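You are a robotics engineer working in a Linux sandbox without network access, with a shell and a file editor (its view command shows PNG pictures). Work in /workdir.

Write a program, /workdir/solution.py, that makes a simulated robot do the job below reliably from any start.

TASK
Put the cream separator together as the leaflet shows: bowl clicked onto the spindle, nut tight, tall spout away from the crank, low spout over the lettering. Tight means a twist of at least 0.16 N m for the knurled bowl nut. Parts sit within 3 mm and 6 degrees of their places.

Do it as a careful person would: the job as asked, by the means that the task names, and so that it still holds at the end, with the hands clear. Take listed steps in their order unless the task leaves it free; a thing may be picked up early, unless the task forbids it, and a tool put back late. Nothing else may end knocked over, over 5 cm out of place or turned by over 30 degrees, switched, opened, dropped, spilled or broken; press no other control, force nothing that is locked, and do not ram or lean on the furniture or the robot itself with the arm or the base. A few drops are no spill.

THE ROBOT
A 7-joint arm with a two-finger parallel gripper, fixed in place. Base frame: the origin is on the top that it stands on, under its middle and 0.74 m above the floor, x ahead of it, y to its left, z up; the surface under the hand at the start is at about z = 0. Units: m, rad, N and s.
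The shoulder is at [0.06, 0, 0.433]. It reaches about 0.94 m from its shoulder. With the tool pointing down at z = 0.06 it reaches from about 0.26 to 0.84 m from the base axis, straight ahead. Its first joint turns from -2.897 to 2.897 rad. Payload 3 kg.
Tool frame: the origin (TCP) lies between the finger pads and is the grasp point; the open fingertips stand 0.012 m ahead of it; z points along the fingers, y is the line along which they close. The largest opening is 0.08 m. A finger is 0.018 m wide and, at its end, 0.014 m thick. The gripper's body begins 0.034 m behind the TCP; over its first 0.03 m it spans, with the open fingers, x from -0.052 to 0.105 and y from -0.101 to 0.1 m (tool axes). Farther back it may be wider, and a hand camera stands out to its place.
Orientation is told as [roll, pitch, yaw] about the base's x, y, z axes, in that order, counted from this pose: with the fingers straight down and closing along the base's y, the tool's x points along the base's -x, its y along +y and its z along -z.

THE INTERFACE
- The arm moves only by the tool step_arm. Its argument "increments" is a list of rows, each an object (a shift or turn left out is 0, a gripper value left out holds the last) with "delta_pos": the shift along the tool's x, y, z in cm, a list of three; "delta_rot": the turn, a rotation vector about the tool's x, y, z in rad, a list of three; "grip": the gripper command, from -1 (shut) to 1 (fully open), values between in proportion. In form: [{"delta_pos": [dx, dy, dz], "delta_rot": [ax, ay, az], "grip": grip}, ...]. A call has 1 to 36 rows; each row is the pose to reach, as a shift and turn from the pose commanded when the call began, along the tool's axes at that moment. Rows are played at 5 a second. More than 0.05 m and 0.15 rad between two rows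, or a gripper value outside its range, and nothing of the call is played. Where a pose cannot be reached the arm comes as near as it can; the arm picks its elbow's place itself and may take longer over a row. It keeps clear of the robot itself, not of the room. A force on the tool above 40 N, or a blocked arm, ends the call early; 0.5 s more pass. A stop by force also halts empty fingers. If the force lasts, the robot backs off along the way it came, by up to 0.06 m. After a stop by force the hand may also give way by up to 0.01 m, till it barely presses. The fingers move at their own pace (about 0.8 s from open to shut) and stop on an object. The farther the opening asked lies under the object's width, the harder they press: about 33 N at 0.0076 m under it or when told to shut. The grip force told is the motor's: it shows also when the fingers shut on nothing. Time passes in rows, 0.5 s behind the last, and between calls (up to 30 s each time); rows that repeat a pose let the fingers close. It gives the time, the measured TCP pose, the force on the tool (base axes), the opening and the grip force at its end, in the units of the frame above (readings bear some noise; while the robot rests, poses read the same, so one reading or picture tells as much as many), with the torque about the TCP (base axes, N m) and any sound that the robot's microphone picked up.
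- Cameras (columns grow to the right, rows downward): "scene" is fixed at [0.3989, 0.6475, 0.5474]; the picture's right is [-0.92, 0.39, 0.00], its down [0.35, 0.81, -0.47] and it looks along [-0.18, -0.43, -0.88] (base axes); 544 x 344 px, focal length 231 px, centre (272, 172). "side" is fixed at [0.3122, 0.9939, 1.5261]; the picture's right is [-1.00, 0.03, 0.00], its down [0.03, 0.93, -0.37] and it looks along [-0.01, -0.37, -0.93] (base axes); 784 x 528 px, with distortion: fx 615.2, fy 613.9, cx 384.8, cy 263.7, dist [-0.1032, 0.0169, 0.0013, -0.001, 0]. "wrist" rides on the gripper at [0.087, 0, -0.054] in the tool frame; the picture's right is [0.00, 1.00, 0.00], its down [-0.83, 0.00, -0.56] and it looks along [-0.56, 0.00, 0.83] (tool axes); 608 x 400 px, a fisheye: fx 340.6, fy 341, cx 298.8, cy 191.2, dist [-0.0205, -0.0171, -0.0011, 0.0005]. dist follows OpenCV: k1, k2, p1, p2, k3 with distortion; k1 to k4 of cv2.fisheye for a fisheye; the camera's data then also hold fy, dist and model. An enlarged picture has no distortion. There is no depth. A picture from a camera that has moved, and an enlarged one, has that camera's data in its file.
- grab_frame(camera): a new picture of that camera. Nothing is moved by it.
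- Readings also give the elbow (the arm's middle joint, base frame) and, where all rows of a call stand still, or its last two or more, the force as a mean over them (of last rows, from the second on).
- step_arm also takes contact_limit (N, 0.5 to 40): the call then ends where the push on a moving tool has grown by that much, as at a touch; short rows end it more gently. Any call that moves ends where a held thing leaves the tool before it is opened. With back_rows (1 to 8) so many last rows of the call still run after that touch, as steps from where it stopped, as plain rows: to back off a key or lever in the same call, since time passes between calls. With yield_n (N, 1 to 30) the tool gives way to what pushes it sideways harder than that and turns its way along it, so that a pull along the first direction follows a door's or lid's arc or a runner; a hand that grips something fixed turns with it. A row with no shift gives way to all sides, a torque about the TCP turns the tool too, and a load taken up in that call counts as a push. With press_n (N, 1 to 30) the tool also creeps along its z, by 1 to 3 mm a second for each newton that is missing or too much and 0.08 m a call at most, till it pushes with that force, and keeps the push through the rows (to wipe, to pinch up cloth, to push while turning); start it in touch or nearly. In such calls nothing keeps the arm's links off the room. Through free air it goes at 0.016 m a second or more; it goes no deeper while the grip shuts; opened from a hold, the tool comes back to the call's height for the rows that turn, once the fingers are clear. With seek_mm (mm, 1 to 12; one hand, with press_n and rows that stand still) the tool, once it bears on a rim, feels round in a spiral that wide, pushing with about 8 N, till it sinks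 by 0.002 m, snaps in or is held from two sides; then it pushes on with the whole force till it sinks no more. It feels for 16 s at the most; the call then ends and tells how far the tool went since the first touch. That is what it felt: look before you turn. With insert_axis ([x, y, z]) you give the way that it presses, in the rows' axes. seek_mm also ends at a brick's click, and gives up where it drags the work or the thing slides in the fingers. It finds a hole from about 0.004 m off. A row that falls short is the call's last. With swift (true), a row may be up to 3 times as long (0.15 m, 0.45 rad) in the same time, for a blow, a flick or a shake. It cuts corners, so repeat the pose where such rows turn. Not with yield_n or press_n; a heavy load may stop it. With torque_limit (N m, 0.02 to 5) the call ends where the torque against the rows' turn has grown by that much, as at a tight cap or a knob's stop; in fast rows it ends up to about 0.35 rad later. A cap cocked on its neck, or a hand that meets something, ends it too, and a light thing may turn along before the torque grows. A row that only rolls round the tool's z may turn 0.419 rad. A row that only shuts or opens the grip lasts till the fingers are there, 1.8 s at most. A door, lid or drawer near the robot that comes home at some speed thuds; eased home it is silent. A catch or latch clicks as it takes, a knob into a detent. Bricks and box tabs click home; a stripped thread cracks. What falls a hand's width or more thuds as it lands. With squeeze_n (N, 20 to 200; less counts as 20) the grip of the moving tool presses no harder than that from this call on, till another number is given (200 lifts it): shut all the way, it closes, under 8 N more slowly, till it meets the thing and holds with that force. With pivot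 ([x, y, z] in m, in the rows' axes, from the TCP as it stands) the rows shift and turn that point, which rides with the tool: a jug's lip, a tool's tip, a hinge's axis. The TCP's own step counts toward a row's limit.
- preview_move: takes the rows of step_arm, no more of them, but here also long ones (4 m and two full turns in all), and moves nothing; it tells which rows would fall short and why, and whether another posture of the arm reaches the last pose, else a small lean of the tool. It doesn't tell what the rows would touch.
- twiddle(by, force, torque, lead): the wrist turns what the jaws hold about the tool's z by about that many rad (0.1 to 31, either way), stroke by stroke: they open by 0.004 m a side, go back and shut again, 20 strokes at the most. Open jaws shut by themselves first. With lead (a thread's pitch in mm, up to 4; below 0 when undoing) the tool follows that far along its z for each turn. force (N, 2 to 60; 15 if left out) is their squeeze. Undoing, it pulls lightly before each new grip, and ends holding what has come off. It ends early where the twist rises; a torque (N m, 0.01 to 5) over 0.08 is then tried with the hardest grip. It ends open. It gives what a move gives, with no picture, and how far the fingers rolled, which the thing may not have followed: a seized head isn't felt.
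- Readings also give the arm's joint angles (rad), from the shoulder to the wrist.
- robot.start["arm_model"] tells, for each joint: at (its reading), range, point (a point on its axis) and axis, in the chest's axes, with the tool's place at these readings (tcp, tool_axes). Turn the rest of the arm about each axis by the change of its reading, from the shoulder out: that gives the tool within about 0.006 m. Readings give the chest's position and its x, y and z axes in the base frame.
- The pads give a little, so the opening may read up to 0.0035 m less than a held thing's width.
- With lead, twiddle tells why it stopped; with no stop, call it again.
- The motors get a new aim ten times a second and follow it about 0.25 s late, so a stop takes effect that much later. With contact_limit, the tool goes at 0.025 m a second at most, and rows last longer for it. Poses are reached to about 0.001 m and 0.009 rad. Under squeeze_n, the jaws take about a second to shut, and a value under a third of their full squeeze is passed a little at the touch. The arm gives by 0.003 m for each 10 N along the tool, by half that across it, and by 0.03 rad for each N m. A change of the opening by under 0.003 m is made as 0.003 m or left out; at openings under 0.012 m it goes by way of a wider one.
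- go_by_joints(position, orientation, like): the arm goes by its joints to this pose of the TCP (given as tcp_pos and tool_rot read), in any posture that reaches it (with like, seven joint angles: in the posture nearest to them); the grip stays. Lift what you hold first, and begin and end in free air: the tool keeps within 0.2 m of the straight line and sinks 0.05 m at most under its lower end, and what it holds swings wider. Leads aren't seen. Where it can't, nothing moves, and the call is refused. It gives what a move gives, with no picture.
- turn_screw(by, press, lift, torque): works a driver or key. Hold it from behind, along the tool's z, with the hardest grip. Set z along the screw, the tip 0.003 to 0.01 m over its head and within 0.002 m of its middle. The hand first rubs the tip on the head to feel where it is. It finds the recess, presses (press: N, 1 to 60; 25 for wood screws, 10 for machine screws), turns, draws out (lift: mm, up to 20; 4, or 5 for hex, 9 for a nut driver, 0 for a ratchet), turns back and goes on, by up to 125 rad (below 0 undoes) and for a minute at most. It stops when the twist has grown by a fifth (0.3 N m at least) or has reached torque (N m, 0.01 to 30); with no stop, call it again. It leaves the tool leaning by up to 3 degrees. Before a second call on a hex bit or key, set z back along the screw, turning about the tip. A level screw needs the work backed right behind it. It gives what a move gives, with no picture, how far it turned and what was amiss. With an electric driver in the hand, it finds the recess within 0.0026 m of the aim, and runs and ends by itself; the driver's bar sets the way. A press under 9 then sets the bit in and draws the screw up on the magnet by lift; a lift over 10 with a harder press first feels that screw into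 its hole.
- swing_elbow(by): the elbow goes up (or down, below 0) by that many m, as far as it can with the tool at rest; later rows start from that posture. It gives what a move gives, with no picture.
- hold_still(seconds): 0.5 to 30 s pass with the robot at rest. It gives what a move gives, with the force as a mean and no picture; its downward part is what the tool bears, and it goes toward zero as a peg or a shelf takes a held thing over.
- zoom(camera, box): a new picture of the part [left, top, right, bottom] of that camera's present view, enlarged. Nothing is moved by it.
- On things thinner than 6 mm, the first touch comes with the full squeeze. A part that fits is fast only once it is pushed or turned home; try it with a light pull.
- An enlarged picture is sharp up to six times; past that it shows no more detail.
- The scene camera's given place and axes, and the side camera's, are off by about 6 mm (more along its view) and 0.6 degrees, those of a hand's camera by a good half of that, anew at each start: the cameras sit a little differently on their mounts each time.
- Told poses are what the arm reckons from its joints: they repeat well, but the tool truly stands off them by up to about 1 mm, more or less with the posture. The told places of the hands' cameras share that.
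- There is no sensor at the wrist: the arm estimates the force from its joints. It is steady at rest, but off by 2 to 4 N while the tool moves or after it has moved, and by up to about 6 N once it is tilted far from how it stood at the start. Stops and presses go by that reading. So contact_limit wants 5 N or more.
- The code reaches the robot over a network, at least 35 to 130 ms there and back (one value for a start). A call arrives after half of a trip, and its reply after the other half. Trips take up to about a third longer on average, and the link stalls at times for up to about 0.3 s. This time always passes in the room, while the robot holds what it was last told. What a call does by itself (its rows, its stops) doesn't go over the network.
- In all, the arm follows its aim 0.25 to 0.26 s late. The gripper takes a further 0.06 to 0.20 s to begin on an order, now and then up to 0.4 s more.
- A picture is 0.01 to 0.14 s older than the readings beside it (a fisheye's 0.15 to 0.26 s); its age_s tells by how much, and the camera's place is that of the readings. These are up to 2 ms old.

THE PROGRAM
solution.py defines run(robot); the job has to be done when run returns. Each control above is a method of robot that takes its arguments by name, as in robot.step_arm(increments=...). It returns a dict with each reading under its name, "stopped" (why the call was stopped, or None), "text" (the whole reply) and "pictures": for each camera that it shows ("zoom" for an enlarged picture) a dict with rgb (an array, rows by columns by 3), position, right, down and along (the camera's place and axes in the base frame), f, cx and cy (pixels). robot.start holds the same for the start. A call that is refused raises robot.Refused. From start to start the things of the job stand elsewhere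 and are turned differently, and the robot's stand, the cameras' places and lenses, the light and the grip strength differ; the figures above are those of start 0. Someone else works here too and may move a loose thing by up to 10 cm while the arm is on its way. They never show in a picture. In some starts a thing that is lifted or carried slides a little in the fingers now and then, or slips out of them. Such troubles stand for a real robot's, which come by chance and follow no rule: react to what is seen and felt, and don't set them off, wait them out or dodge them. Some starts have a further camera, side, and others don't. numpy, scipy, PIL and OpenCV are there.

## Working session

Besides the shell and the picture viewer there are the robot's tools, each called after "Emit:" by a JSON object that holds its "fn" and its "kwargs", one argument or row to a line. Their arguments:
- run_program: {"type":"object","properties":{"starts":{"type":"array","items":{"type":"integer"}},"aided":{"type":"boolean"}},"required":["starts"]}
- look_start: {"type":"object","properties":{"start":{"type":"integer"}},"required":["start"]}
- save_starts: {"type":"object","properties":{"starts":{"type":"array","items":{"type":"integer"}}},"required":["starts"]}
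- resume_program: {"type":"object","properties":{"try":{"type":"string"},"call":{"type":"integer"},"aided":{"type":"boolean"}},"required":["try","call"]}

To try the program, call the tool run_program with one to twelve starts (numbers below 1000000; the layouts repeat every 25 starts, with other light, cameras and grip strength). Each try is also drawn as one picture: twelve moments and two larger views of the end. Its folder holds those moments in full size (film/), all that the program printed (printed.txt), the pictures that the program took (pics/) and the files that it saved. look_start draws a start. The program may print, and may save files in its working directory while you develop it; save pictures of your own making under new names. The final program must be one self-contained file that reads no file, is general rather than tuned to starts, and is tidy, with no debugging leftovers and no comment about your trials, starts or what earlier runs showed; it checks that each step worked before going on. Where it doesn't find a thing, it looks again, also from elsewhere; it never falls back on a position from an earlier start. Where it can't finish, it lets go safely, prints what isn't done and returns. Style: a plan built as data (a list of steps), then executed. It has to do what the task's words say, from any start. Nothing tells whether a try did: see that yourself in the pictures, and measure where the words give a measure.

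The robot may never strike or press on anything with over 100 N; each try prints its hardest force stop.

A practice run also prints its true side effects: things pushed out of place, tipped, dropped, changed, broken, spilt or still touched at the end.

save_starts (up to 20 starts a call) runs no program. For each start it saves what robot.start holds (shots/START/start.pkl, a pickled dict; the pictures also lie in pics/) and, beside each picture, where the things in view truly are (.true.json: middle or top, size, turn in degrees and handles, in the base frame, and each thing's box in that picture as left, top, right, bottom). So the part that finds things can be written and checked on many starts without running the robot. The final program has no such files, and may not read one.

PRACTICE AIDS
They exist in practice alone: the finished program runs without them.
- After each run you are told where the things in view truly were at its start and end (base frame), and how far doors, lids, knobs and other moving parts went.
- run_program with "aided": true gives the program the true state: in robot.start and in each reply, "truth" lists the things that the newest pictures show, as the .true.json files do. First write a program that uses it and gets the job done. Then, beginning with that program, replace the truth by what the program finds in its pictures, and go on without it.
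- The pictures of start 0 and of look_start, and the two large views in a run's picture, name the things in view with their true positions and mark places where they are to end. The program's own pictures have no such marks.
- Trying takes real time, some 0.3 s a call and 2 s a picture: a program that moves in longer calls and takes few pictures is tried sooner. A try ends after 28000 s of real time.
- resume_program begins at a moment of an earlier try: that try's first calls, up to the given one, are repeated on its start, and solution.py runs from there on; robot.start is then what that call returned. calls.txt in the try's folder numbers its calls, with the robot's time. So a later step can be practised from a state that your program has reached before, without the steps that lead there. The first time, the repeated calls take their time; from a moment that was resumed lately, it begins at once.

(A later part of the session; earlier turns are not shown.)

Emit:
{"fn": "resume_program", "kwargs": {
  "try": "024_start17",
  "call": 338,
  "aided": true
}}

```text
start 17: the program ran to its end; ended at 790 s after 28 calls; force stops 0; side effects: cs milk spout is still touched; picture: runs/025_start17/film.png
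truly, at the start (base frame, m): copper distributor middle [0.449, -0.344, 0.012], turned -107.0 degrees; skimming disc middle [0.585, -0.095, 0.022], turned 90.0 degrees; skimming disc middle [0.618, -0.001, 0.022], turned -89.0 degrees; skimming disc middle [0.328, 0.262, 0.022], turned 0.0 degrees; skimming disc middle [0.615, 0.172, 0.022], turned 122.0 degrees; skimming disc middle [0.605, 0.297, 0.022], turned 61.0 degrees; skimming disc middle [0.605, 0.389, 0.022], turned -109.0 degrees; brass top disc middle [0.585, -0.185, 0.023], turned 90.0 degrees; bowl hood middle [0.307, -0.055, 0.064], turned -23.0 degrees; tall milk spout middle [0.256, -0.2, 0.046], turned 148.0 degrees; low cream spout middle [0.484, -0.19, 0.031], turned -90.0 degrees; float chamber middle [0.47, 0.355, 0.03], turned 90.0 degrees; copper float middle [0.598, 0.475, 0.023], turned 116.0 degrees; milk tank middle [0.458, 0.504, 0.044], turned -79.0 degrees; tank stopper middle [0.3, 0.358, 0.014], turned 147.0 degrees; bowl bottom middle [0.489, -0.04, 0.033], turned -44.0 degrees
truly, at the end (base frame, m): copper distributor middle [0.435, 0.13, 0.124], turned -52.0 degrees; skimming disc middle [0.435, 0.13, 0.154], turned 159.0 degrees; skimming disc middle [0.435, 0.13, 0.164], turned -52.0 degrees; skimming disc middle [0.435, 0.13, 0.174], turned 8.0 degrees; skimming disc middle [0.435, 0.13, 0.144], turned 127.0 degrees; skimming disc middle [0.435, 0.13, 0.184], turned 37.0 degrees; skimming disc middle [0.435, 0.13, 0.134], turned -125.0 degrees; brass top disc middle [0.435, 0.13, 0.194], turned 113.0 degrees; bowl hood middle [0.435, 0.13, 0.166], turned 37.0 degrees; tall milk spout middle [0.436, 0.101, 0.281], turned -84.0 degrees; low cream spout middle [0.484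, -0.189, 0.031], turned -90.0 degrees; float chamber middle [0.47, 0.355, 0.03], turned 90.0 degrees; copper float middle [0.598, 0.475, 0.023], turned 116.0 degrees; milk tank middle [0.458, 0.504, 0.044], turned -79.0 degrees; tank stopper middle [0.3, 0.358, 0.014], turned 147.0 degrees; bowl bottom middle [0.435, 0.13, 0.169], turned -90.0 degrees
^^^^
  File "solution.py", line 2020, in _fit_part
    return _fp(self, step)
  File "solution.py", line 1892, in fit_part
    self.place(step)
    ~~~~~~~~~~^^^^^^
  File "solution.py", line 1845, in place
    self.insert(step, goal)
    ~~~~~~~~~~~^^^^^^^^^^^^
  File "solution.py", line 2052, in _insert
    _ins(self, step, goal.shifted(size * MM * heading(ang))); print("TRIAL ok")
                     ^^^^^^^^^^^^
AttributeError: 'NoneType' object has no attribute 'shifted'

-                                                                                                                                                                                                                                                                                                                                                                                                                                                                                                                                                                                                                                                                                                                                                                                                                                                                                                                                                                                                                                                                                                                                                                                                                                                                                                                                                                                                                                                                                                                                                                                                                         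                                                                                                                                                                                                                                                                                                                                                                                                                                                       done real 1658s
```

```bash
cd /workdir; ls runs | tail -5; cat tmp/h_nest.py; cat runs/025_start17/printed.txt | cut -c1-220 | tail -80
```

```text
024_start3
024_start6
024_start8
024_start9
025_start17

_ins = Job.insert
def _insert(self, step, goal):
    if step.nests and self.attempts == 1:
        for size, ang in ((1.5, 0), (1.5, 2.1), (1.5, 4.2), (2.2, 1.0), (2.2, 4.0)):
            print(f"TRIAL {step.name} {size} {ang}")
            try:
                _ins(self, step, goal.shifted(size * MM * heading(ang))); print("TRIAL ok")
                self.glide(self.arm.here.shifted(UP * 0.02), pace=0.006, yield_n=3)
            except Trouble as e: print("TRIAL failed", e)
            goal = self.line_up(step)
    return _ins(self, step, goal)
Job.insert = _insert
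== 11 tall spout after call 338 real 1554s
  any_grasp (3.3s): TALL_SPOUT grip 0 z85 open 20 lean 15 tool tilt 23
    #339 step1  t742.6 p[0.1 -0.5 279.1] e[0.0 0.0 0.0]r0 j0.16,0.05 F[0.9 -0.4 1.5] g20.3/0 
    #340 step18  t746.8 p[-252.0 7.2 195.0] e[-0.7 0.2 0.6]r2 j-0.32,0.97 F[1.6 2.2 1.2] g20.3/0 
    #341 step11  t749.7 p[-386.4 140.0 135.0] e[-1.9 0.4 0.4]r5 j-0.46,1.58 F[1.4 1.8 1.6] g20.3/0 
  inspect@342: TALL_SPOUT [-344.4 146.5 -3.2] tilt 9.4 yaw 59 s0.76 err [0.0 0.1 -0.2] true tilt 9 moved [0.6 -0.0 0.4]
    #343 step4  t751.9 p[-386.8 139.4 105.6] e[-2.1 0.5 -0.1]r7 j-0.44,1.72 F[0.0 2.0 1.9] g20.3/0 
    #344 step1 {'contact_limit': 6} t753.3 p[-386.7 139.0 84.0] e[-1.7 0.6 0.0]r6 j-0.43,1.80 F[0.0 1.2 2.2] g20.3/0 
    #345 step1 {'squeeze_n': 200.0} t754.3 p[-386.6 138.9 84.2] e[-1.6 0.7 0.2]r7 j-0.43,1.79 F[1.0 1.5 3.4] g3.5/45 
    #346 step4  t755.7 p[-386.7 139.0 123.5] e[-1.8 0.4 -0.6]r6 j-0.46,1.64 F[1.0 1.6 -1.9] g3.5/44 
  in_hand@347: TALL_SPOUT [-346.8 145.4 36.1] tilt 10.7 yaw 58 s0.66 err [0.5 1.0 0.0] true tilt 11 moved [0.5 -1.7 -0.2]
    #348 go_b0  t757.8 p[-386.7 139.0 161.3] e[-0.0 -0.1 -0.2]r4 j-0.49,1.41 F[0.6 2.3 -0.4] g3.5/44 
    #349 go_b0  t758.9 p[-387.0 138.9 199.5] e[0.1 -0.4 0.7]r3 j-0.52,1.10 F[-0.8 1.9 -0.8] g3.5/44 
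    #350 go_b0  t760.0 p[-386.6 138.8 224.1] e[0.2 0.0 0.3]r3 j-0.50,0.87 F[0.0 3.0 0.4] g3.5/44 
    #351 go_b0  t761.1 p[-386.6 138.5 249.2] e[0.4 0.0 0.3]r3 j-0.44,0.67 F[-0.7 2.3 -0.4] g3.5/44 
    #352 go_b0  t762.2 p[-386.7 138.2 287.1] e[0.0 -0.1 0.6]r3 j-0.48,0.40 F[0.0 1.8 0.4] g3.5/44 
    #353 go_b0  t763.1 p[-386.6 138.3 299.2] e[0.6 0.0 0.3]r6 j-0.45,0.37 F[-0.1 3.2 0.3] g3.5/44 
    #354 go_b0  t764.8 p[-139.7 -34.3 326.7] e[0.4 0.9 -0.0]r6 j-0.15,0.26 F[0.5 0.5 -0.2] g3.5/44 
    #355 go_b0  t766.1 p[41.3 -23.6 332.2] e[-0.4 0.5 0.3]r7 j0.04,0.22 F[0.4 0.2 -0.3] g3.1/44 
  in_hand@356: TALL_SPOUT [0.3 -0.1 247.1] tilt 0.5 yaw 178 s0.69 err [-2.8 -0.3 -0.6] true tilt 0 moved [0.7 -0.9 -1.0]
TRIAL tall spout 1.5 0
    #357 step2  t767.8 p[42.4 -23.5 316.5] e[0.1 0.0 -0.1]r4 j0.05,0.21 F[0.8 0.7 0.5] g3.1/44 
    #358 step18 {'yield_n': 3, 'contact_limit': 10} t772.0 p[42.5 -23.3 264.0] e[-0.1 0.2 0.2]r5 j0.06,0.22 F[0.8 0.5 0.7] g3.1/44 
    #359 step17 {'yield_n': 3, 'contact_limit': 10} t776.0 p[42.7 -23.0 214.6] e[-0.4 0.3 0.6]r9 j0.07,0.23 F[0.5 0.2 1.2] g2.7/44 
    #360 step18 {'contact_limit': 12} t780.3 p[41.2 -22.7 208.6] e[-0.1 -0.0 0.7]r6 j0.07,0.24 F[1.0 1.6 0.6] g2.7/44 
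    #361 step7 {'contact_limit': 12} t782.3 p[42.0 -22.9 207.4] e[1.1 -0.6 1.7]r14 j0.07,0.23 F[3.6 -0.5 3.5] g2.7/44 
    #362 step3 {'yield_n': 3, 'contact_limit': 10} t783.7 p[42.3 -24.5 206.2] e[0.0 0.0 0.0]r0 j0.07,0.22 F[1.9 -0.5 3.4] g2.7/44 stopped in row 3: touch
    #363 step2 {'yield_n': 3, 'contact_limit': 10} t784.7 p[42.9 -26.1 204.3] e[1.6 0.6 3.2]r3 j0.07,0.22 F[4.2 1.2 8.5] g2.7/44 
  in_hand@364: TALL_SPOUT [-0.4 1.9 121.9] tilt 4.3 yaw -177 s0.71 err [-1.9 0.0 -0.4] true tilt 4 moved [-3.3 0.9 1.3]
    #365 step18 {'yield_n': 3} t789.6 p[41.3 -22.0 307.9] e[-4.1 -1.6 -0.7]r25 j0.07,0.21 F[0.9 0.9 0.3] g2.7/44 
    #366 step1 {'yield_n': 3} t790.4 p[41.3 -22.2 313.5] e[-3.9 -1.6 -0.9]r25 j0.07,0.20 F[1.7 1.5 -0.1] g2.7/44 
TRIAL failed it does not go down
TRIAL tall spout 1.5 2.1
Traceback (most recent call last):
  File "solution.py", line 2035, in run
    for step in PLAN[RESUME[1]:]: job.fit_part(step)
                                  ~~~~~~~~~~~~^^^^^^
  File "solution.py", line 2020, in _fit_part
    return _fp(self, step)
  File "solution.py", line 1892, in fit_part
    self.place(step)
    ~~~~~~~~~~^^^^^^
  File "solution.py", line 1845, in place
    self.insert(step, goal)
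    ~~~~~~~~~~~^^^^^^^^^^^^
  File "solution.py", line 2052, in _insert
    _ins(self, step, goal.shifted(size * MM * heading(ang))); print("TRIAL ok")
                     ^^^^^^^^^^^^
AttributeError: 'NoneType' object has no attribute 'shifted'

-                                                                                                                                                                                                                           
```

```bash
cd /workdir; wc -l src/*.py; cat src/j_job.py
```

```text
  113 src/a_geom.py
  285 src/b_shapes.py
  117 src/c_cam.py
  154 src/d_find.py
   62 src/e_kin.py
  109 src/f_arm.py
  172 src/g_scene.py
   71 src/h_plan.py
  334 src/i_grasp.py
  507 src/j_job.py
 1924 total


# ---------------------------------------------------------------- doing it

class Job:
    def __init__(self, robot):
        self.arm = Arm(robot)
        self.kinematics = self.arm.kinematics
        self.scene = self.planner = None
        self.held = self.origin = None       # the hold on the part between the pads, and where that was taken
        self.astray = None                   # a part that has left the hand and has not been seen since
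        self.surveys = self.attempts = 0     # attempts at the seat with the present hold

    @property
    def carried(self):
        return Thing(self.held.shape, self.arm.pose @ self.held.pose.inverse)

    @property
    def load(self):
        """The hand and what it holds, in tool axes."""
        return [Thing(hand(round(self.arm.gap, 2)), Pose())] + ([self.carried.at(self.held.pose.inverse)] if self.held else [])

    @property
    def remaining(self):
        return PLAN[len(self.scene.stack) - 1:] if self.scene else PLAN

    # ----- getting about

    def check_hold(self):
        if self.held and not self.arm.gripping:
            self.astray, self.held = self.carried, None
            raise Trouble("it slipped out of the fingers")

    def glide(self, *goals, **options):
        """Moves the tool; says why it was stopped, if it was."""
        stopped = self.arm.glide(*goals, **options)
        self.check_hold()
        return stopped

    def reach(self, *goals, **options):
        """Moves the tool through free air; says whether it got to the last goal."""
        for _ in range(3):
            stopped = self.glide(*goals, **options)
            if stopped not in (None, SHORT):
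                self.glide(self.arm.aim.shifted(UP * 0.03), contact_limit=10)
                raise Trouble(f"the arm was stopped: {stopped}")
            goals, miss = goals[-1:], apart(goals[-1], self.arm.pose)
            if miss < 0.003 or miss > 0.03:
                break
        return miss < 0.005

    def rise(self, by, **options):
        self.reach(self.arm.here.shifted(UP * by), **options)

    def cross(self, goal, by_joints):
        """Goes up and across to above the goal; says whether it got there."""
        arm, kinematics = self.arm, self.kinematics
        up, down = self.planner.route(arm.aim, arm.joints, goal, self.load, by_joints) or (None, None)
        if not up or not by_joints and any(map(kinematics.cramp, up + down)):
            return False
        if not by_joints:
            return self.reach(*(kinematics.forward(joints)[0] for joints in between(up[-1], down[-1], 0.1)))
        for joints in waypoints(up) + waypoints([up[-1], down[-1]], 0.6) + waypoints(down[:0:-1] or down):
            try:
                stopped = arm.swing_to(joints)
            except arm.robot.Refused:
                stopped = arm.glide(kinematics.forward(joints)[0])
            self.check_hold()
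            if stopped not in (None, SHORT):
                raise Trouble(f"the arm was stopped: {stopped}")
        return norm((arm.pose.p - goal.p)[:2]) < 0.016

    def gets_to(self, goal, onward=0.0):
        """Goes up, across and down again, in a posture in which the arm can go `onward` farther down."""
        arm, bottom = self.arm, goal.shifted(-UP * onward)
        if not any(self.cross(goal, by_joints) and self.planner.may_descend(arm.pose, arm.joints, bottom)
                   for by_joints in (False, True)):
            return False
        slow = np.arange(min(arm.aim.p[2] - goal.p[2], 0.09), 0.004, -0.013)
        return apart(arm.aim, goal) < 0.002 or self.reach(*(goal.shifted(UP * height) for height in slow), goal)

    def move(self, goal, onward=0.0):
        if not self.gets_to(goal, onward):
            raise Trouble("there is no clear way for the arm")

    # ----- looking

    def over(self, point, height):
        """The tool pose for looking down on the table round the point."""
        slant = math.atan2(max(0.03, norm(point[:2]) - 0.52), height)
        return self.arm.aimed(point, height / math.cos(slant), self.kinematics.azimuth(point), 0.47 - slant, 0.47)

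    def move_over(self, point, height):
        """Takes the camera over the point, or to one side of it where the arm can't get there."""
        pose, outward = self.over(point, height), heading(self.kinematics.azimuth(point))
        if not any(self.gets_to(pose.turned(outward * lean, point)) for lean in (0, 0.3, -0.3, 0.55, -0.55)):
            raise Trouble("the arm finds no place to look from")

    def view_over(self, point, half, height):
        self.move_over(point, height)
        return self.arm.look(point, half)

    def find_housing(self):
        """Finds the housing, and from several sides of it the true seat of the camera."""
        arm, first = self.arm, self.kinematics.azimuth(self.arm.pose.p)
        arm.set_gap(0.08)
        for azimuth in first + np.array([0, -0.5, 0.5, -1, 1]):
            arm.travel(self.over(0.5 * heading(azimuth), 0.6))
            housing = housing_in(arm.look())
            if housing and housing.score > 0.55:
                break
        else:
            raise Trouble("the housing is not to be seen")
        views, pad_views = [], []
        for distance, yaw, tilt, off in ((0.34, -1.5, 0.55, 0.45), (0.35, -1.2, 0, 0.6), (0.31, 0, 0.3, 0.3), (0.48, 0.3, 0, 0.35),
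                                         (0.35, 1.5, 0, 0.6), (0.33, 1.5, 0.55, 0.7), (0.32, 3.1, -0.1, 0.4)):
            pose = arm.aimed(housing.middle, distance, self.kinematics.azimuth(housing.middle) + yaw, tilt, off)
            if arm.travel(pose):
                views.append(arm.look(housing.cloud, 0.015))
                if len(views) % 2:
                    pad_views.append(arm.look(arm.pose(PADS.sketch), 0.012))
        doubt = spread(0.006, 0.005, 0.015, 0.03)
        housing = max((housing.at(upright(housing.pose.p, housing.pose.yaw + yaw)) for yaw in circle(4)),
                      key=lambda turned: sum(fit(turned, [view], doubt).score for view in views[::2]))
        arm.correction, housing = calibrate(housing, views, pad_views)
        self.scene = Scene(housing)
        self.planner = Planner(self.kinematics, self.scene)

    def find_leaflet(self):
        """Finds where the leaflet stands behind the mat, so that the arm can keep off it."""
        frame, fits = self.scene.mat.pose, []
        spots = self.scene.spots(frame([0, 0.22, 0]), 0.66, 0.12, 0.006)
        for x, y in ((0.29, 0.26), (0.35, 0.1), (-0.29, 0.26), (-0.35, 0.1)):
            self.rise(max(0.0, 0.42 - self.arm.pose.p[2]))
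            self.move_over(frame([x, y, 0.05]), 0.54)
            view, near = self.arm.look(), spots[abs(frame.inverse(spots)[:, 0] - x) < 0.35] * [1, 1, 0]
            guesses = distinct(scan(LEAFLET, 0, frame.yaw + np.arange(-0.5, 0.5, 0.04), view, near, 0.004), 5)
            fits += [fit(guess, [view], spread(0.006, 0.001, 0.005, 0.04)) for guess in guesses]
            if any(thing.score > 0.4 for thing in fits):
                break
        self.scene.fixtures += distinct(fits, 1)

    def take_stock(self, views, spots):
        """Brings the list of loose things up to date; a spout is seen from above, where nothing hides its tube."""
        scene = self.scene
        for thing in scene.take_stock([step.shape for step in self.remaining] + [HOLDER], views, spots):
            if thing.shape in SPOUTS:
                view, others = [self.view_over(thing.middle, 0.13, 0.33)], scene.things(thing)
                scene.update(thing, best_spin(fit(thing, view, spread(0.003, 0.003, 0.05), others), view, others))

    def survey(self):
        """Looks along the whole table for the loose parts, each time from other places."""
        frame, count = self.scene.mat.pose, 5 + self.surveys % 3
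        across, height = (0.02, -0.06, 0.1)[self.surveys % 3], (0.52, 0.46, 0.42)[self.surveys % 3]
        self.surveys += 1
        self.arm.set_gap(0.08)
        views = [self.view_over(frame([x, across, 0]), 0.52 * height, height) for x in np.linspace(0.44, -0.44, count)]
        self.take_stock(views, self.scene.spots(frame([0, 0.04, 0]), 0.62, 0.28))

    def look_round(self, point):
        """Looks for what has moved near the point."""
        self.rise(0.03)
        self.arm.set_gap(0.08)
        self.take_stock([self.view_over(point * [1, 1, 0], 0.2, 0.46)], self.scene.spots(point, 0.16, 0.16))

    def inspect(self, thing):
        """The thing as seen from where the hand is now; None where too little of it is in view."""
        others, view = self.scene.things(thing), self.arm.look(thing.sketch, 0.02)
        if len(view.outline(thing, others)[0]) < 40:
            return None
        seen = fit(thing, [view], spread(0.004, 0.003, 0.06, 0.05), others)
        if seen.score < 0.6:
            seen = max(seen, fit(thing, [view], spread(0.01, 0.005, 0.15, 0.2), others), key=lambda t: t.score)
        seen.score -= max(0, colour_miss(seen, [view], others) - 0.25)
        if seen.pose.tilt > 1 and abs(self.scene.height(seen.cloud)) < 0.005:
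            seen = self.scene.grounded(seen, view)
        return like_spun(seen, thing)

    def in_hand(self):
        """Measures how the part sits between the pads."""
        tool, part = self.arm.pose, self.carried
        view = self.arm.look(part.sketch, 0.02)
        slips = [np.r_[size * axis, 0, 0, 0] for size, axis in zip((0.002, 0.0005, 0.002), tool.R.T)]
        twists = [size * np.r_[np.cross(axis, part.middle - tool.p), axis] for size, axis in zip((0.02, 0.08, 0.03), tool.R.T)]
        doubt = np.array(slips + twists)
        seen = fit(part, [view], doubt, self.scene.stack)
        if seen.score < 0.65:
            seen = max(seen, fit(part, [view], 3 * doubt, self.scene.stack), key=lambda t: t.score)
        if seen.score > 0.35:
            self.held = replace(self.held, pose=like_spun(seen, part).pose.inverse @ tool)

    # ----- taking a part

    def look_closely(self, part, gripper):
        """Corrects the places of the part and of what stands close to it or to the gripper."""
        scene = self.scene
        near = [thing for thing in scene.loose if thing is not part
                and min(room(gripper, [thing], COLUMN[:5]), room(part, [thing]) + 0.008) < 0.015]
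        for thing in near + [part]:
            seen = self.inspect(thing)
            if seen and seen.score > 0.45:
                seen = scene.update(thing, seen)
            elif thing is part or seen and seen.score < 0.2 and not scene.doubted(thing):
                scene.loose.remove(thing)
                scene.mirages.append(thing)
                self.look_round(thing.middle)
                raise Trouble("things are not where they were")
        return seen

    def hover_at(self, part, hold):
        above = hover(part, hold)
        self.move(above, above.p[2] - (part.pose @ hold.pose).p[2])

    def approach(self, part, seat=None):
        """Hovers over the part, ready to take it; gives it with the hold, or None if the hand has no room."""
        scene, planner = self.scene, self.planner
        for second_look in (False, True, True):
            part = scene.update(part, squared_up(part))
            hold = planner.any_grasp(part, seat)
            if second_look and not hold:
                break
            gripper = Thing(hand(hold.opening), part.pose @ hold.pose) if hold else Thing(hand(0.08), Pose(part.middle, TOOL_DOWN))
            planner.tried.append(gripper.pose)
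            self.arm.set_gap(hold.opening if hold else 0.08)
            in_sight = hold and planner.in_sight(part, hold)
            if in_sight:
                self.hover_at(part, hold)
            else:
                self.move_over(part.middle, 0.3)
            part = self.look_closely(part, gripper)
            if hold and planner.pick_cost(part, hold) < np.inf:
                if not in_sight:
                    self.hover_at(part, hold)
                return part, hold
        return None

    def choose(self, step):
        """Hovers over a part for the step, or else over one that keeps the hand from it."""
        scene, seat = self.scene, self.berth(step)
        if not scene.loose_like(step.shape):
            self.survey()
        if not scene.loose_like(step.shape):
            self.astray = Thing(step.shape, self.seat(step))
            raise Trouble("it is not to be seen on the table")
        self.planner.hemmed_in = []
        for part in sorted(scene.loose_like(step.shape), key=lambda thing: -thing.score):
            if part in scene.loose and (found := self.approach(part, seat)):
                return found
        part = scene.loose_like(step.shape)[0]
        if not scene.on_stack(part):
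            self.planner.hemmed_in = [part]
            for other in self.planner.in_the_way(part, seat):
                if other in scene.loose and (found := self.approach(other)):
                    return found
            self.shove(scene.loose_like(step.shape)[0])
        raise Trouble("there was no room for the hand round it")

    def shove(self, part):
        """Pushes the part gently out of a corner, if there is a way."""
        start, end = self.planner.shove(part) or (None, None)
        if start:
            self.arm.set_gap(0)
            self.move(start.shifted(UP * 0.03), 0.03)
            if self.lower(start, 0.002, contact_limit=6):
                self.glide(end, contact_limit=8, pace=0.005)
                self.reach(self.arm.aim.shifted(0.004 * unit(start.p - end.p)))
            self.scene.loose.remove(part)
            self.look_round(part.middle + (end.p - start.p) / 2)

    def pick(self, step):
        arm, (part, hold) = self.arm, self.choose(step)
        tool = part.pose @ hold.pose
        self.reach(tool.shifted((arm.aim.p - tool.p) * UP), tool.shifted(UP * 0.022), pace=0.012)
        if not self.lower(tool, 0.002, hold.grip.feel * MM, contact_limit=6):
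            self.look_round(part.middle)
            raise Trouble("the fingers met something on the way down")
        shift = self.planner.way_out(part, Thing(hand(hold.width), tool))
        arm.close(hold.grip.force)
        if not (arm.gripping and -0.004 < arm.gap - hold.width < 0.003):
            arm.set_gap(hold.opening)
            self.look_round(part.middle)
            raise Trouble("the fingers did not close on it as they should")
        self.scene.loose.remove(part)
        self.planner.tried.clear()
        self.held, self.origin, self.attempts = hold, part.pose.shifted(shift), 0
        if shift.any():
            self.reach(arm.aim.shifted(UP * 0.002), arm.aim.shifted(UP * 0.002 + shift), pace=0.005)
        self.rise(0.04, pace=0.011)
        self.in_hand()

    # ----- setting a part down

    def seat(self, step):
        housing, base = self.scene.stack[0].pose, next(thing.pose for thing in self.scene.stack if thing.shape is step.onto)
        mouth = base(UP * (housing.p[2] + step.entry * MM - base.p[2]))
        return upright([*mouth[:2], housing.p[2] + step.seat * MM], housing.yaw + math.radians(step.yaw or 0))

    def berth(self, step, yaws=None):
        yaws = [0] if step.yaw is not None else circle(12) if yaws is None else yaws
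        return Berth([self.seat(step) @ upright([0, 0, 0], yaw) for yaw in yaws], step.slide * MM,
                     0.1 if step.finish == "tighten" else STEEPEST + 0.1)

    def holding(self, pose):
        """The tool's pose that puts the held part at this one."""
        return pose @ self.held.pose

    def lower(self, goal, within, beyond=0.0, **feel):
        """Goes straight down to the goal's height, or to a touch `beyond` it; says whether the tool got within so much."""
        for _ in range(5):
            before = self.arm.pose.p[2]
            self.glide(self.arm.aim.shifted(UP * (goal.p[2] - beyond - self.arm.aim.p[2])), **feel)
            if self.arm.pose.p[2] < goal.p[2] + within:
                return True
            if self.arm.pose.p[2] > before - 0.001:
                break
        return False

    def let_go(self):
        self.arm.set_gap(self.held.release)
        self.astray, self.held = self.carried, None
        self.rise(0.055, pace=0.014)
        self.arm.set_gap(0.07)

    def park(self, seat=None):
        """Sets the held part down on a free place, such that it can be taken from there to the seat."""
        places = (self.planner.place(self.carried, self.held, berth)[1]
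                  for berth in self.planner.berths(self.carried, seat) if berth is not seat)
        goal = next(filter(None, places), self.origin)
        over = goal.shifted(UP * 0.025)
        self.move(self.holding(over), 0.025)
        self.in_hand()
        self.reach(self.holding(over), pace=0.012)
        self.lower(self.holding(goal), 0.002, 0.003, contact_limit=6, pace=0.003)
        self.let_go()
        part, self.astray = self.astray, None
        if abs(part.shape.rests - part.pose.tilt).min() < 0.3:
            self.scene.loose.append(part)
        else:
            self.look_round(part.middle)

    def set_down_here(self):
        self.lower(self.arm.aim.shifted(-UP * self.scene.height(self.carried.cloud)), 0.002, contact_limit=6)
        self.let_go()

    def line_up(self, step):
        """Holds the part over its seat; gives the pose at which to let go, or None if the hold does not allow it."""
        seat, yaws = self.seat(step), None
        for _ in range(5):
            goal = self.planner.place(self.carried, self.held, self.berth(step, yaws))[1]
            if goal is None:
                if yaws is None:
                    return None
                yaws = None
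                continue
            yaws, height = [goal.yaw - seat.yaw], seat.p[2] + (step.entry - step.seat + 22) * MM - goal.p[2]
            self.move(self.holding(goal.shifted(UP * height)), height)
            self.in_hand()
            if apart(self.carried.pose, goal.shifted(UP * height)) < 0.006:
                return goal
        raise Trouble("it will not stay still in the fingers")

    def ease_down(self, goal, beyond=0.0):
        """Lowers the part to the goal's height, giving way to what guides it; says whether it got there."""
        return self.lower(self.holding(goal), 0.0025, beyond, pace=0.003, yield_n=3, contact_limit=10)

    def thread_on(self, step, goal):
        """Lowers a part over a stem or down a hole, and feels for the way if it catches."""
        beyond = 0.003 if goal.p[2] < self.seat(step).p[2] + MM else 0
        goal = goal.shifted(UP * step.travel * MM)
        if self.ease_down(goal, beyond):
            return True
        self.in_hand()
        if self.carried.pose.p[2] < goal.p[2] + 0.0025:
            return True
        self.arm.do("step_arm", increments=[{}] * 4, press_n=8, seek_mm=3, insert_axis=(-UP @ self.arm.pose.R).tolist())
        return self.ease_down(goal, beyond)

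    def nest(self, goal):
        """Works a wide part in small circles into the rim under it, and centres it over the housing."""
        circles = [goal.shifted(0.0013 * heading(k) + UP * height) for k, height in enumerate(np.linspace(0.01, 0.003, 24))]
        centred = goal.shifted((self.scene.mat.pose.p - goal.p) * [1, 1, 0] + UP * 0.003)
        if not self.ease_down(goal.shifted(UP * 0.011)) or self.glide(*map(self.holding, circles + [centred]), contact_limit=12):
            return False
        self.ease_down(goal, 0.002)
        self.in_hand()
        return self.carried.pose.tilt < 0.035 and self.carried.pose.p[2] < goal.p[2] + 0.0025

    def insert(self, step, goal):
        """Lowers the lined-up part to the goal, or else lifts it off again."""
        above = goal.shifted(UP * (self.seat(step).p[2] + (step.entry - step.seat + 6) * MM - goal.p[2]))
        self.reach(self.holding(above), pace=0.012)
        if not (self.nest(goal) if step.nests else self.thread_on(step, goal)):
            self.glide(self.arm.here.shifted(UP * (above.p[2] - self.carried.pose.p[2])), pace=0.006, yield_n=3)
            raise Trouble("it does not go down")

    def click(self, step):
        """Presses the part down, each time harder, till it is heard to snap in."""
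        for force in (14, 22, 30, 37):
            if not self.arm.heard_click:
                self.glide(self.arm.aim.shifted(-UP * 0.02), contact_limit=force, pace=0.003)
        if not self.arm.heard_click:
            self.rise(0.04, pace=0.005)
            raise Trouble("it does not click home")

    def tighten(self, step):
        """Runs the nut down till the twist rises with it on its seat; else takes it off again."""
        for _ in range(4):
            stopped = self.arm.do("twiddle", by=25, force=20, torque=TORQUE, lead=PITCH)
            if stopped:
                break
        if "twist" in (stopped or "") and self.carried.pose.p[2] < self.seat(step).p[2] + 0.003:
            return
        for _ in range(4):
            if self.arm.do("twiddle", by=-25, force=30, torque=2 * TORQUE, lead=-PITCH):
                break
        self.let_go()
        raise Trouble("it does not run down tight")

    def place(self, step):
        """Takes the held part to its seat; or sets it down again, if it is another or the hold won't do."""
        if self.held.shape is not step.shape:
            return self.park()
        self.attempts += 1
        goal = self.line_up(step) if self.attempts < 3 else None
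        if goal is None:
            return self.park(self.berth(step))
        self.arm.heard_click = False
        self.insert(step, goal)
        if step.finish:
            getattr(self, step.finish)(step)
        self.let_go()
        self.account_for(step, fastened=bool(step.finish))

    def account_for(self, step, fastened=False):
        """Finds out where the part went that left the hand: onto its seat, or elsewhere."""
        scene, part, seat = self.scene, self.astray, self.seat(step)
        if part.shape is not step.shape or norm((part.middle - seat.p)[:2]) > 0.1:
            self.astray = None
            return self.look_round(part.middle)
        seated = part.at(upright(seat.p, part.pose.yaw if step.yaw is None else seat.yaw))
        azimuth, rim, views = self.kinematics.azimuth(seat.p), part.shape.bounds[1][1], []
        for pose in (self.over(seated.middle, 0.3) if part.shape in SPOUTS else None,
                     *(self.arm.aimed(seated.middle, 0.25, azimuth + yaw) for yaw in (0.0, 1.2))):
            if pose:
                self.gets_to(pose)
            views.append(self.arm.look(np.vstack([seated.sketch, part.sketch]), 0.06 if part.shape in SPOUTS else 0.02))
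            seen = max((fit(guess, views, spread(0.0015, 0.004, 0.03, 0.05), scene.stack) for guess in (seated, part)),
                       key=lambda thing: thing.score)
            if part.shape in SPOUTS:
                seen = best_spin(seen, views, scene.stack)
            off = seated.pose.inverse @ seen.pose
            good = (seen.score > 0.5 and norm(off.p[:2]) < 0.0028 and -0.005 < off.p[2] < 0.0022
                    and off.tilt < min(0.08, 0.0018 / rim) and (step.yaw is None or abs(off.yaw) < 0.07))
            if good:
                break
        self.astray = None
        if fastened or good and not step.finish:
            return scene.stack.append(seen if good else seated)
        if seen.score > 0.5 and off.p[2] > -0.005:
            if not step.finish and norm(off.p) < 0.005 and off.tilt < 0.1 and not self.planner.within_reach(seen):
                print(f"{step.name}: it may sit up to {norm(off.p) / MM:.0f} mm off, where the fingers cannot get at it")
                return scene.stack.append(seen)
            scene.loose.append(seen)
            raise Trouble("it does not sit right")
        self.look_round(part.middle)
        raise Trouble("it is not on its seat")

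    def fit_part(self, step):
        """Works at the step till the part is seen on its seat."""
        for _ in range(18):
            try:
                if self.astray:
                    self.account_for(step)
                elif self.held:
                    self.place(step)
                else:
                    self.pick(step)
            except (Trouble, self.arm.robot.Refused) as trouble:
                print(f"{step.name}: {trouble}")
            if step not in self.remaining:
                return
        raise Trouble(f"the {step.name} would not go on")

    def withdraw(self):
        """Sets down what is in the hand, and takes the hand clear."""
        for set_down in (self.park, self.park, self.set_down_here):
            try:
                if self.held:
                    set_down()
                return self.rise(max(0.0, 0.5 - self.arm.pose.p[2]))
            except (Trouble, self.arm.robot.Refused) as trouble:
                print(f"On withdrawing: {trouble}")


def run(robot):
    job = Job(robot)
    try:
        job.find_housing()
        job.find_leaflet()
        job.survey()
        for step in PLAN:
            job.fit_part(step)
    except (Trouble, robot.Refused) as trouble:
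        print(f"Stopped: {trouble}. Not done: {', '.join(step.name for step in job.remaining)}.")
    else:
        print("The separator is together.")
    job.withdraw()
```

```bash
cd /workdir; cat src/a_geom.py src/f_arm.py src/h_plan.py
```

```text
import itertools
import math
import re
import time
from dataclasses import dataclass, replace
from functools import cached_property, lru_cache

import cv2
import numpy as np
from scipy.optimize import least_squares
from scipy.spatial.transform import Rotation

MM = 1e-3
UP = np.array([0.0, 0.0, 1.0])
TOOL_DOWN = np.diag([-1.0, 1.0, -1.0])


class Trouble(Exception):
    """A step did not work out; the text says what was seen or felt."""


# ---------------------------------------------------------------- geometry

def norm(v):
    return np.sqrt(np.einsum("...i,...i", v, v))


def unit(v):
    v = np.asarray(v, float)
    return v / (norm(v)[..., None] + 1e-12)


def turn(vector):
    return cv2.Rodrigues(np.asarray(vector, float))[0]


def turn_of(matrix):
    return Rotation.from_matrix(matrix).as_rotvec()


def heading(angle):
    return np.array([math.cos(angle), math.sin(angle), 0.0])


def bearing(v):
    return math.atan2(v[1], v[0])


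def wrap(angle):
    return (angle + math.pi) % math.tau - math.pi


def angle_between(a, b):
    return math.acos(np.clip(unit(a) @ unit(b), -1, 1))


def swing(a, b):
    """The shortest turn that takes direction a to direction b."""
    axis = np.cross(a, b)
    return turn(unit(axis if norm(axis) > 1e-9 else [1, 0, 0]) * angle_between(a, b))


def thinned(items, most):
    return items if len(items) <= most else items[np.linspace(0, len(items) - 1, most).astype(int)]


def circle(count):
    return np.arange(count) * math.tau / count


class Pose:
    """A rigid placement: called on points it maps them, and `@` chains two."""

    def __init__(self, p=(0, 0, 0), R=np.eye(3)):
        self.p, self.R = np.array(p, float), np.array(R, float)

    def __call__(self, points):
        return np.asarray(points, float) @ self.R.T + self.p

    def __matmul__(self, other):
        return Pose(self(other.p), self.R @ other.R)

    @property
    def inverse(self):
        return Pose(-self.R.T @ self.p, self.R.T)

    @property
    def axis(self):
        return self.R[:, 2]

    @property
    def yaw(self):
        return bearing(self.R[:, 0])

    @property
    def tilt(self):
        return angle_between(self.axis, UP)

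    def shifted(self, by):
        return Pose(self.p + by, self.R)

    def turned(self, vector, about):
        R = turn(vector)
        return Pose(about + R @ (self.p - about), R @ self.R)


def upright(p, yaw=0.0):
    return Pose(p, turn(UP * yaw))


def apart(a, b):
    """How far two poses differ, a turn counted as the way it takes a point 0.1 m off."""
    return norm(a.p - b.p) + 0.1 * norm(turn_of(a.R @ b.R.T))


SHORT = "it fell short"


class Arm:
    """The robot's controls, in terms of poses in the base frame."""

    def __init__(self, robot):
        self.robot, self.reading = robot, robot.start
        self.kinematics = Kinematics(robot.start)
        picture = robot.start["pictures"]["wrist"]
        self.lens = Lens(picture)
        self.mount = self.pose.inverse @ told_camera(picture)
        self.correction = Pose()             # from the camera's told place to its true one
        self.aim = self.pose                 # the pose last commanded, from which rows count
        self.closed_on = 0.0
        self.heard_click = False

    @property
    def pose(self):
        return tool_pose(self.reading)

    @property
    def here(self):
        """The aim, moved to where the tool is, which may have given way to something."""
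        return Pose(self.pose.p, self.aim.R)

    @property
    def gap(self):
        return self.reading["finger_gap"]

    @property
    def joints(self):
        return np.array(self.reading["joint angles"])

    def do(self, control, aim=None, **arguments):
        """Calls a control that is to end at the aim; gives the reason if it was stopped."""
        self.reading = getattr(self.robot, control)(**arguments)
        self.heard_click |= bool(re.search("^heard.*(snap|click)", self.reading["text"], re.MULTILINE))
        if aim is None or self.reading["stopped"]:
            self.aim = self.pose
        elif aim is self.aim or "yield_n" in arguments:
            self.aim = aim
        else:
            self.aim = self.pose if apart(aim, self.pose) > 0.004 else aim.shifted((self.pose.p - aim.p) / 2)
        return self.reading["stopped"]

    def glide(self, *goals, pace=0.04, **options):
        """Moves the tool along straight lines through the goals, by at most `pace` a row."""
        path, last = [], self.here
        for goal in goals:
            shift, vector = goal.p - last.p, turn_of(goal.R @ last.R.T)
            count = 1 + int(max(norm(shift) / pace, norm(vector) / 0.14))
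            path += [last.turned(vector * k / count, last.p).shifted(shift * k / count) for k in range(1, count + 1)]
            last = goal
        while path:
            steps = [self.aim.inverse @ pose for pose in path[:18]]
            rows = [{"delta_pos": (100 * step.p).tolist(), "delta_rot": turn_of(step.R).tolist()} for step in steps]
            aim, path = path[len(rows) - 1], path[len(rows):]
            if self.do("step_arm", aim, increments=rows, **options) or apart(aim, self.pose) > 0.008:
                return self.reading["stopped"] or SHORT
        return None

    def swing_to(self, joints):
        """Goes through free air to that posture."""
        goal = self.kinematics.forward(joints)[0]
        orientation = Rotation.from_matrix(goal.R @ TOOL_DOWN).as_euler("xyz")
        return self.do("go_by_joints", goal, position=goal.p.tolist(), orientation=orientation.tolist(), like=joints.tolist())

    def travel(self, goal):
        """Goes to a pose high above everything; says whether it is within reach."""
        joints = self.kinematics.solve(goal)
        try:
            return joints is not None and not self.swing_to(joints)
        except self.robot.Refused:
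            return False

    def set_gap(self, gap, **options):
        return self.do("step_arm", self.aim, increments=[{"grip": float(np.clip(gap / 0.04 - 1, -1, 1))}], **options)

    def close(self, force):
        if self.set_gap(0, squeeze_n=force):
            self.glide(self.aim.shifted(UP * MM))
            self.set_gap(0)
        self.closed_on = self.gap

    @property
    def gripping(self):
        return self.gap > max(MM, 0.6 * self.closed_on) and self.reading["finger_force"] > 3

    def aimed(self, point, distance, yaw, tilt=0.0, off=0.5):
        """The tool pose whose camera has the point at that distance, `off` rad from the fingers' direction."""
        R = turn(UP * yaw) @ turn([0, tilt, 0]) @ TOOL_DOWN
        return Pose(point - R @ (distance * np.array([-math.sin(off), 0, math.cos(off)]) + self.mount.p), R)

    def look(self, points=None, border=0.0):
        """A view from the hand once it has settled: all of it, or enlarged round the points."""
        time.sleep(0.4)
        if points is None:
            picture = self.robot.grab_frame(camera="wrist")["pictures"]["wrist"]
        else:
            q = (self.pose @ self.mount @ self.correction).inverse(np.reshape(points, (-1, 3)))
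            uv = self.lens.pixels(q)
            half = max(50, np.ptp(uv, axis=0).max() / 2 + border / norm(q).mean() * self.lens.focal[0])
            middle = np.clip((uv.min(0) + uv.max(0)) / 2, 50, self.lens.size - 50)
            box = np.clip([middle - half, middle + half], 0, self.lens.size).astype(int)
            picture = self.robot.zoom(camera="wrist", box=box.ravel().tolist())["pictures"]["zoom"]
        return View(picture, self.correction, Thing(Shape(*hand(self.gap).solids[:7]), self.pose))


# ---------------------------------------------------------------- the plan

@dataclass(frozen=True)
class Grip:
    """Where the pads bear on a part, in mm: at one of the `heights` on its axis, or on a wall `out` from it."""
    heights: tuple
    width: float
    depths: tuple            # how far ahead of the TCP that place may lie
    lean: float = 15.0       # the most that the fingers may lean from the part's axis, in degrees
    least: float = 0.0       # and the least
    out: float = 0.0
    flare: float = 0.0       # how far the faces that they bear on lean from that axis, in degrees
    plays: tuple = (8, 4)    # room left for each pad on the way in
    slack: float = 3.0       # and on the way out
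    feel: float = 0.0        # how much deeper the fingers go, to a touch
    force: float = 200.0     # the most that they squeeze with, in N


@dataclass(frozen=True)
class Step:
    """One picture of the leaflet: a part, what it is centred on, and its foot's height (mm) above the mat."""
    name: str
    shape: Shape
    onto: Shape
    seat: float
    entry: float             # its foot's height where it first meets the others
    slide: float = 0.0       # how far above its seat it may be let go
    nests: bool = False      # whether its foot goes into a rim, rather than over a stem or down a hole
    yaw: float = None        # degrees from the crank, for a spout
    finish: str = None       # what fastens it
    travel: float = 0.0      # and how much farther down that takes it


PLAN = [
    Step("bowl bottom", BOWL, HOUSING, 96.5, 125, finish="click", travel=1.5),
    Step("distributor", DISTRIBUTOR, BOWL, 102.3, 222.5, slide=75),
    *(Step(f"disc {k + 1}", DISC, BOWL, 112 + 10 * k, 222.5, slide=70) for k in range(6)),
    Step("top disc", TOP_DISC, BOWL, 172, 222.5, slide=30),
    Step("hood", HOOD, BOWL, 102.3, 222.5, slide=10),
    Step("nut", NUT, BOWL, 210.2, 223.5, finish="tighten", travel=13.3),
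    Step("tall spout", TALL_SPOUT, HOUSING, 118.3, 226, nests=True, yaw=180),
    Step("low spout", LOW_SPOUT, TALL_SPOUT, 198.2, 226, nests=True, yaw=-90),
    Step("float chamber", CHAMBER, LOW_SPOUT, 232.2, 240, nests=True),
    Step("float", FLOAT, CHAMBER, 242.2, 272, slide=8),
    Step("tank", TANK, CHAMBER, 262.5, 272, nests=True),
    Step("stopper", STOPPER, TANK, 273.7, 289, slide=4),
]
TORQUE, PITCH = 0.25, 2      # of the nut, in N m and mm
SPOUTS = TALL_SPOUT, LOW_SPOUT
SQUAT = DISTRIBUTOR, DISC, TOP_DISC, NUT, FLOAT      # these fall back on their feet when let go at a slant

GRIPS = {
    BOWL: [Grip((100, 60, 80, 40), 15.8, (2,), lean=135, plays=(10, 4))],
    DISTRIBUTOR: [Grip((19.5,), 26, (8,)), Grip((1,), 54, (3, 7), lean=180, least=75)],
    DISC: [Grip((21.5,), 26, (9.2,)), Grip((1,), 58, (3, 7), lean=180, least=75)],
    TOP_DISC: [Grip((22,), 26, (9,)), Grip((1,), 58, (3, 7), lean=180, least=75)],
    HOOD: [Grip((104.2,), 32, (8.7,)), Grip((69, 45, 20), 68, (7,), lean=135, plays=(6, 4))],
    NUT: [Grip((8,), 31, (6, 2, 9), lean=105)],
    TALL_SPOUT: [Grip((80,), 4, (5,), out=47.9, plays=(8, 4, 2.2))],
    LOW_SPOUT: [Grip((33,), 4, (4,), out=47.9)],
    CHAMBER: [Grip((29,), 58, (3,))],
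    FLOAT: [Grip((20,), 12, (7, 10), plays=(8, 4, 1.6), slack=1.6), Grip((5.5,), 44, (3, 7), lean=180, least=75)],
    TANK: [Grip((60,), 4, (4,), out=62.5, flare=7.1)],
    STOPPER: [Grip((70, 75), 22, (3, 6, 9), lean=135, plays=(6, 4)), Grip((46, 25), 9.6, (8.5,), lean=135, plays=(6, 4)),
              Grip((70,), 19.7, (18.3,), lean=0, flare=90, plays=(4.5,), feel=3, force=20),
              Grip((70,), 20.5, (18.3,), lean=105, flare=77, plays=(5,), feel=3, force=20),
              Grip((73,), 24.8, (3, 6, 9), lean=135, out=1.4, flare=25, plays=(4,)),
              Grip((75,), 24.4, (3, 6, 9), lean=135, out=5, flare=45, plays=(4,))],
}
```

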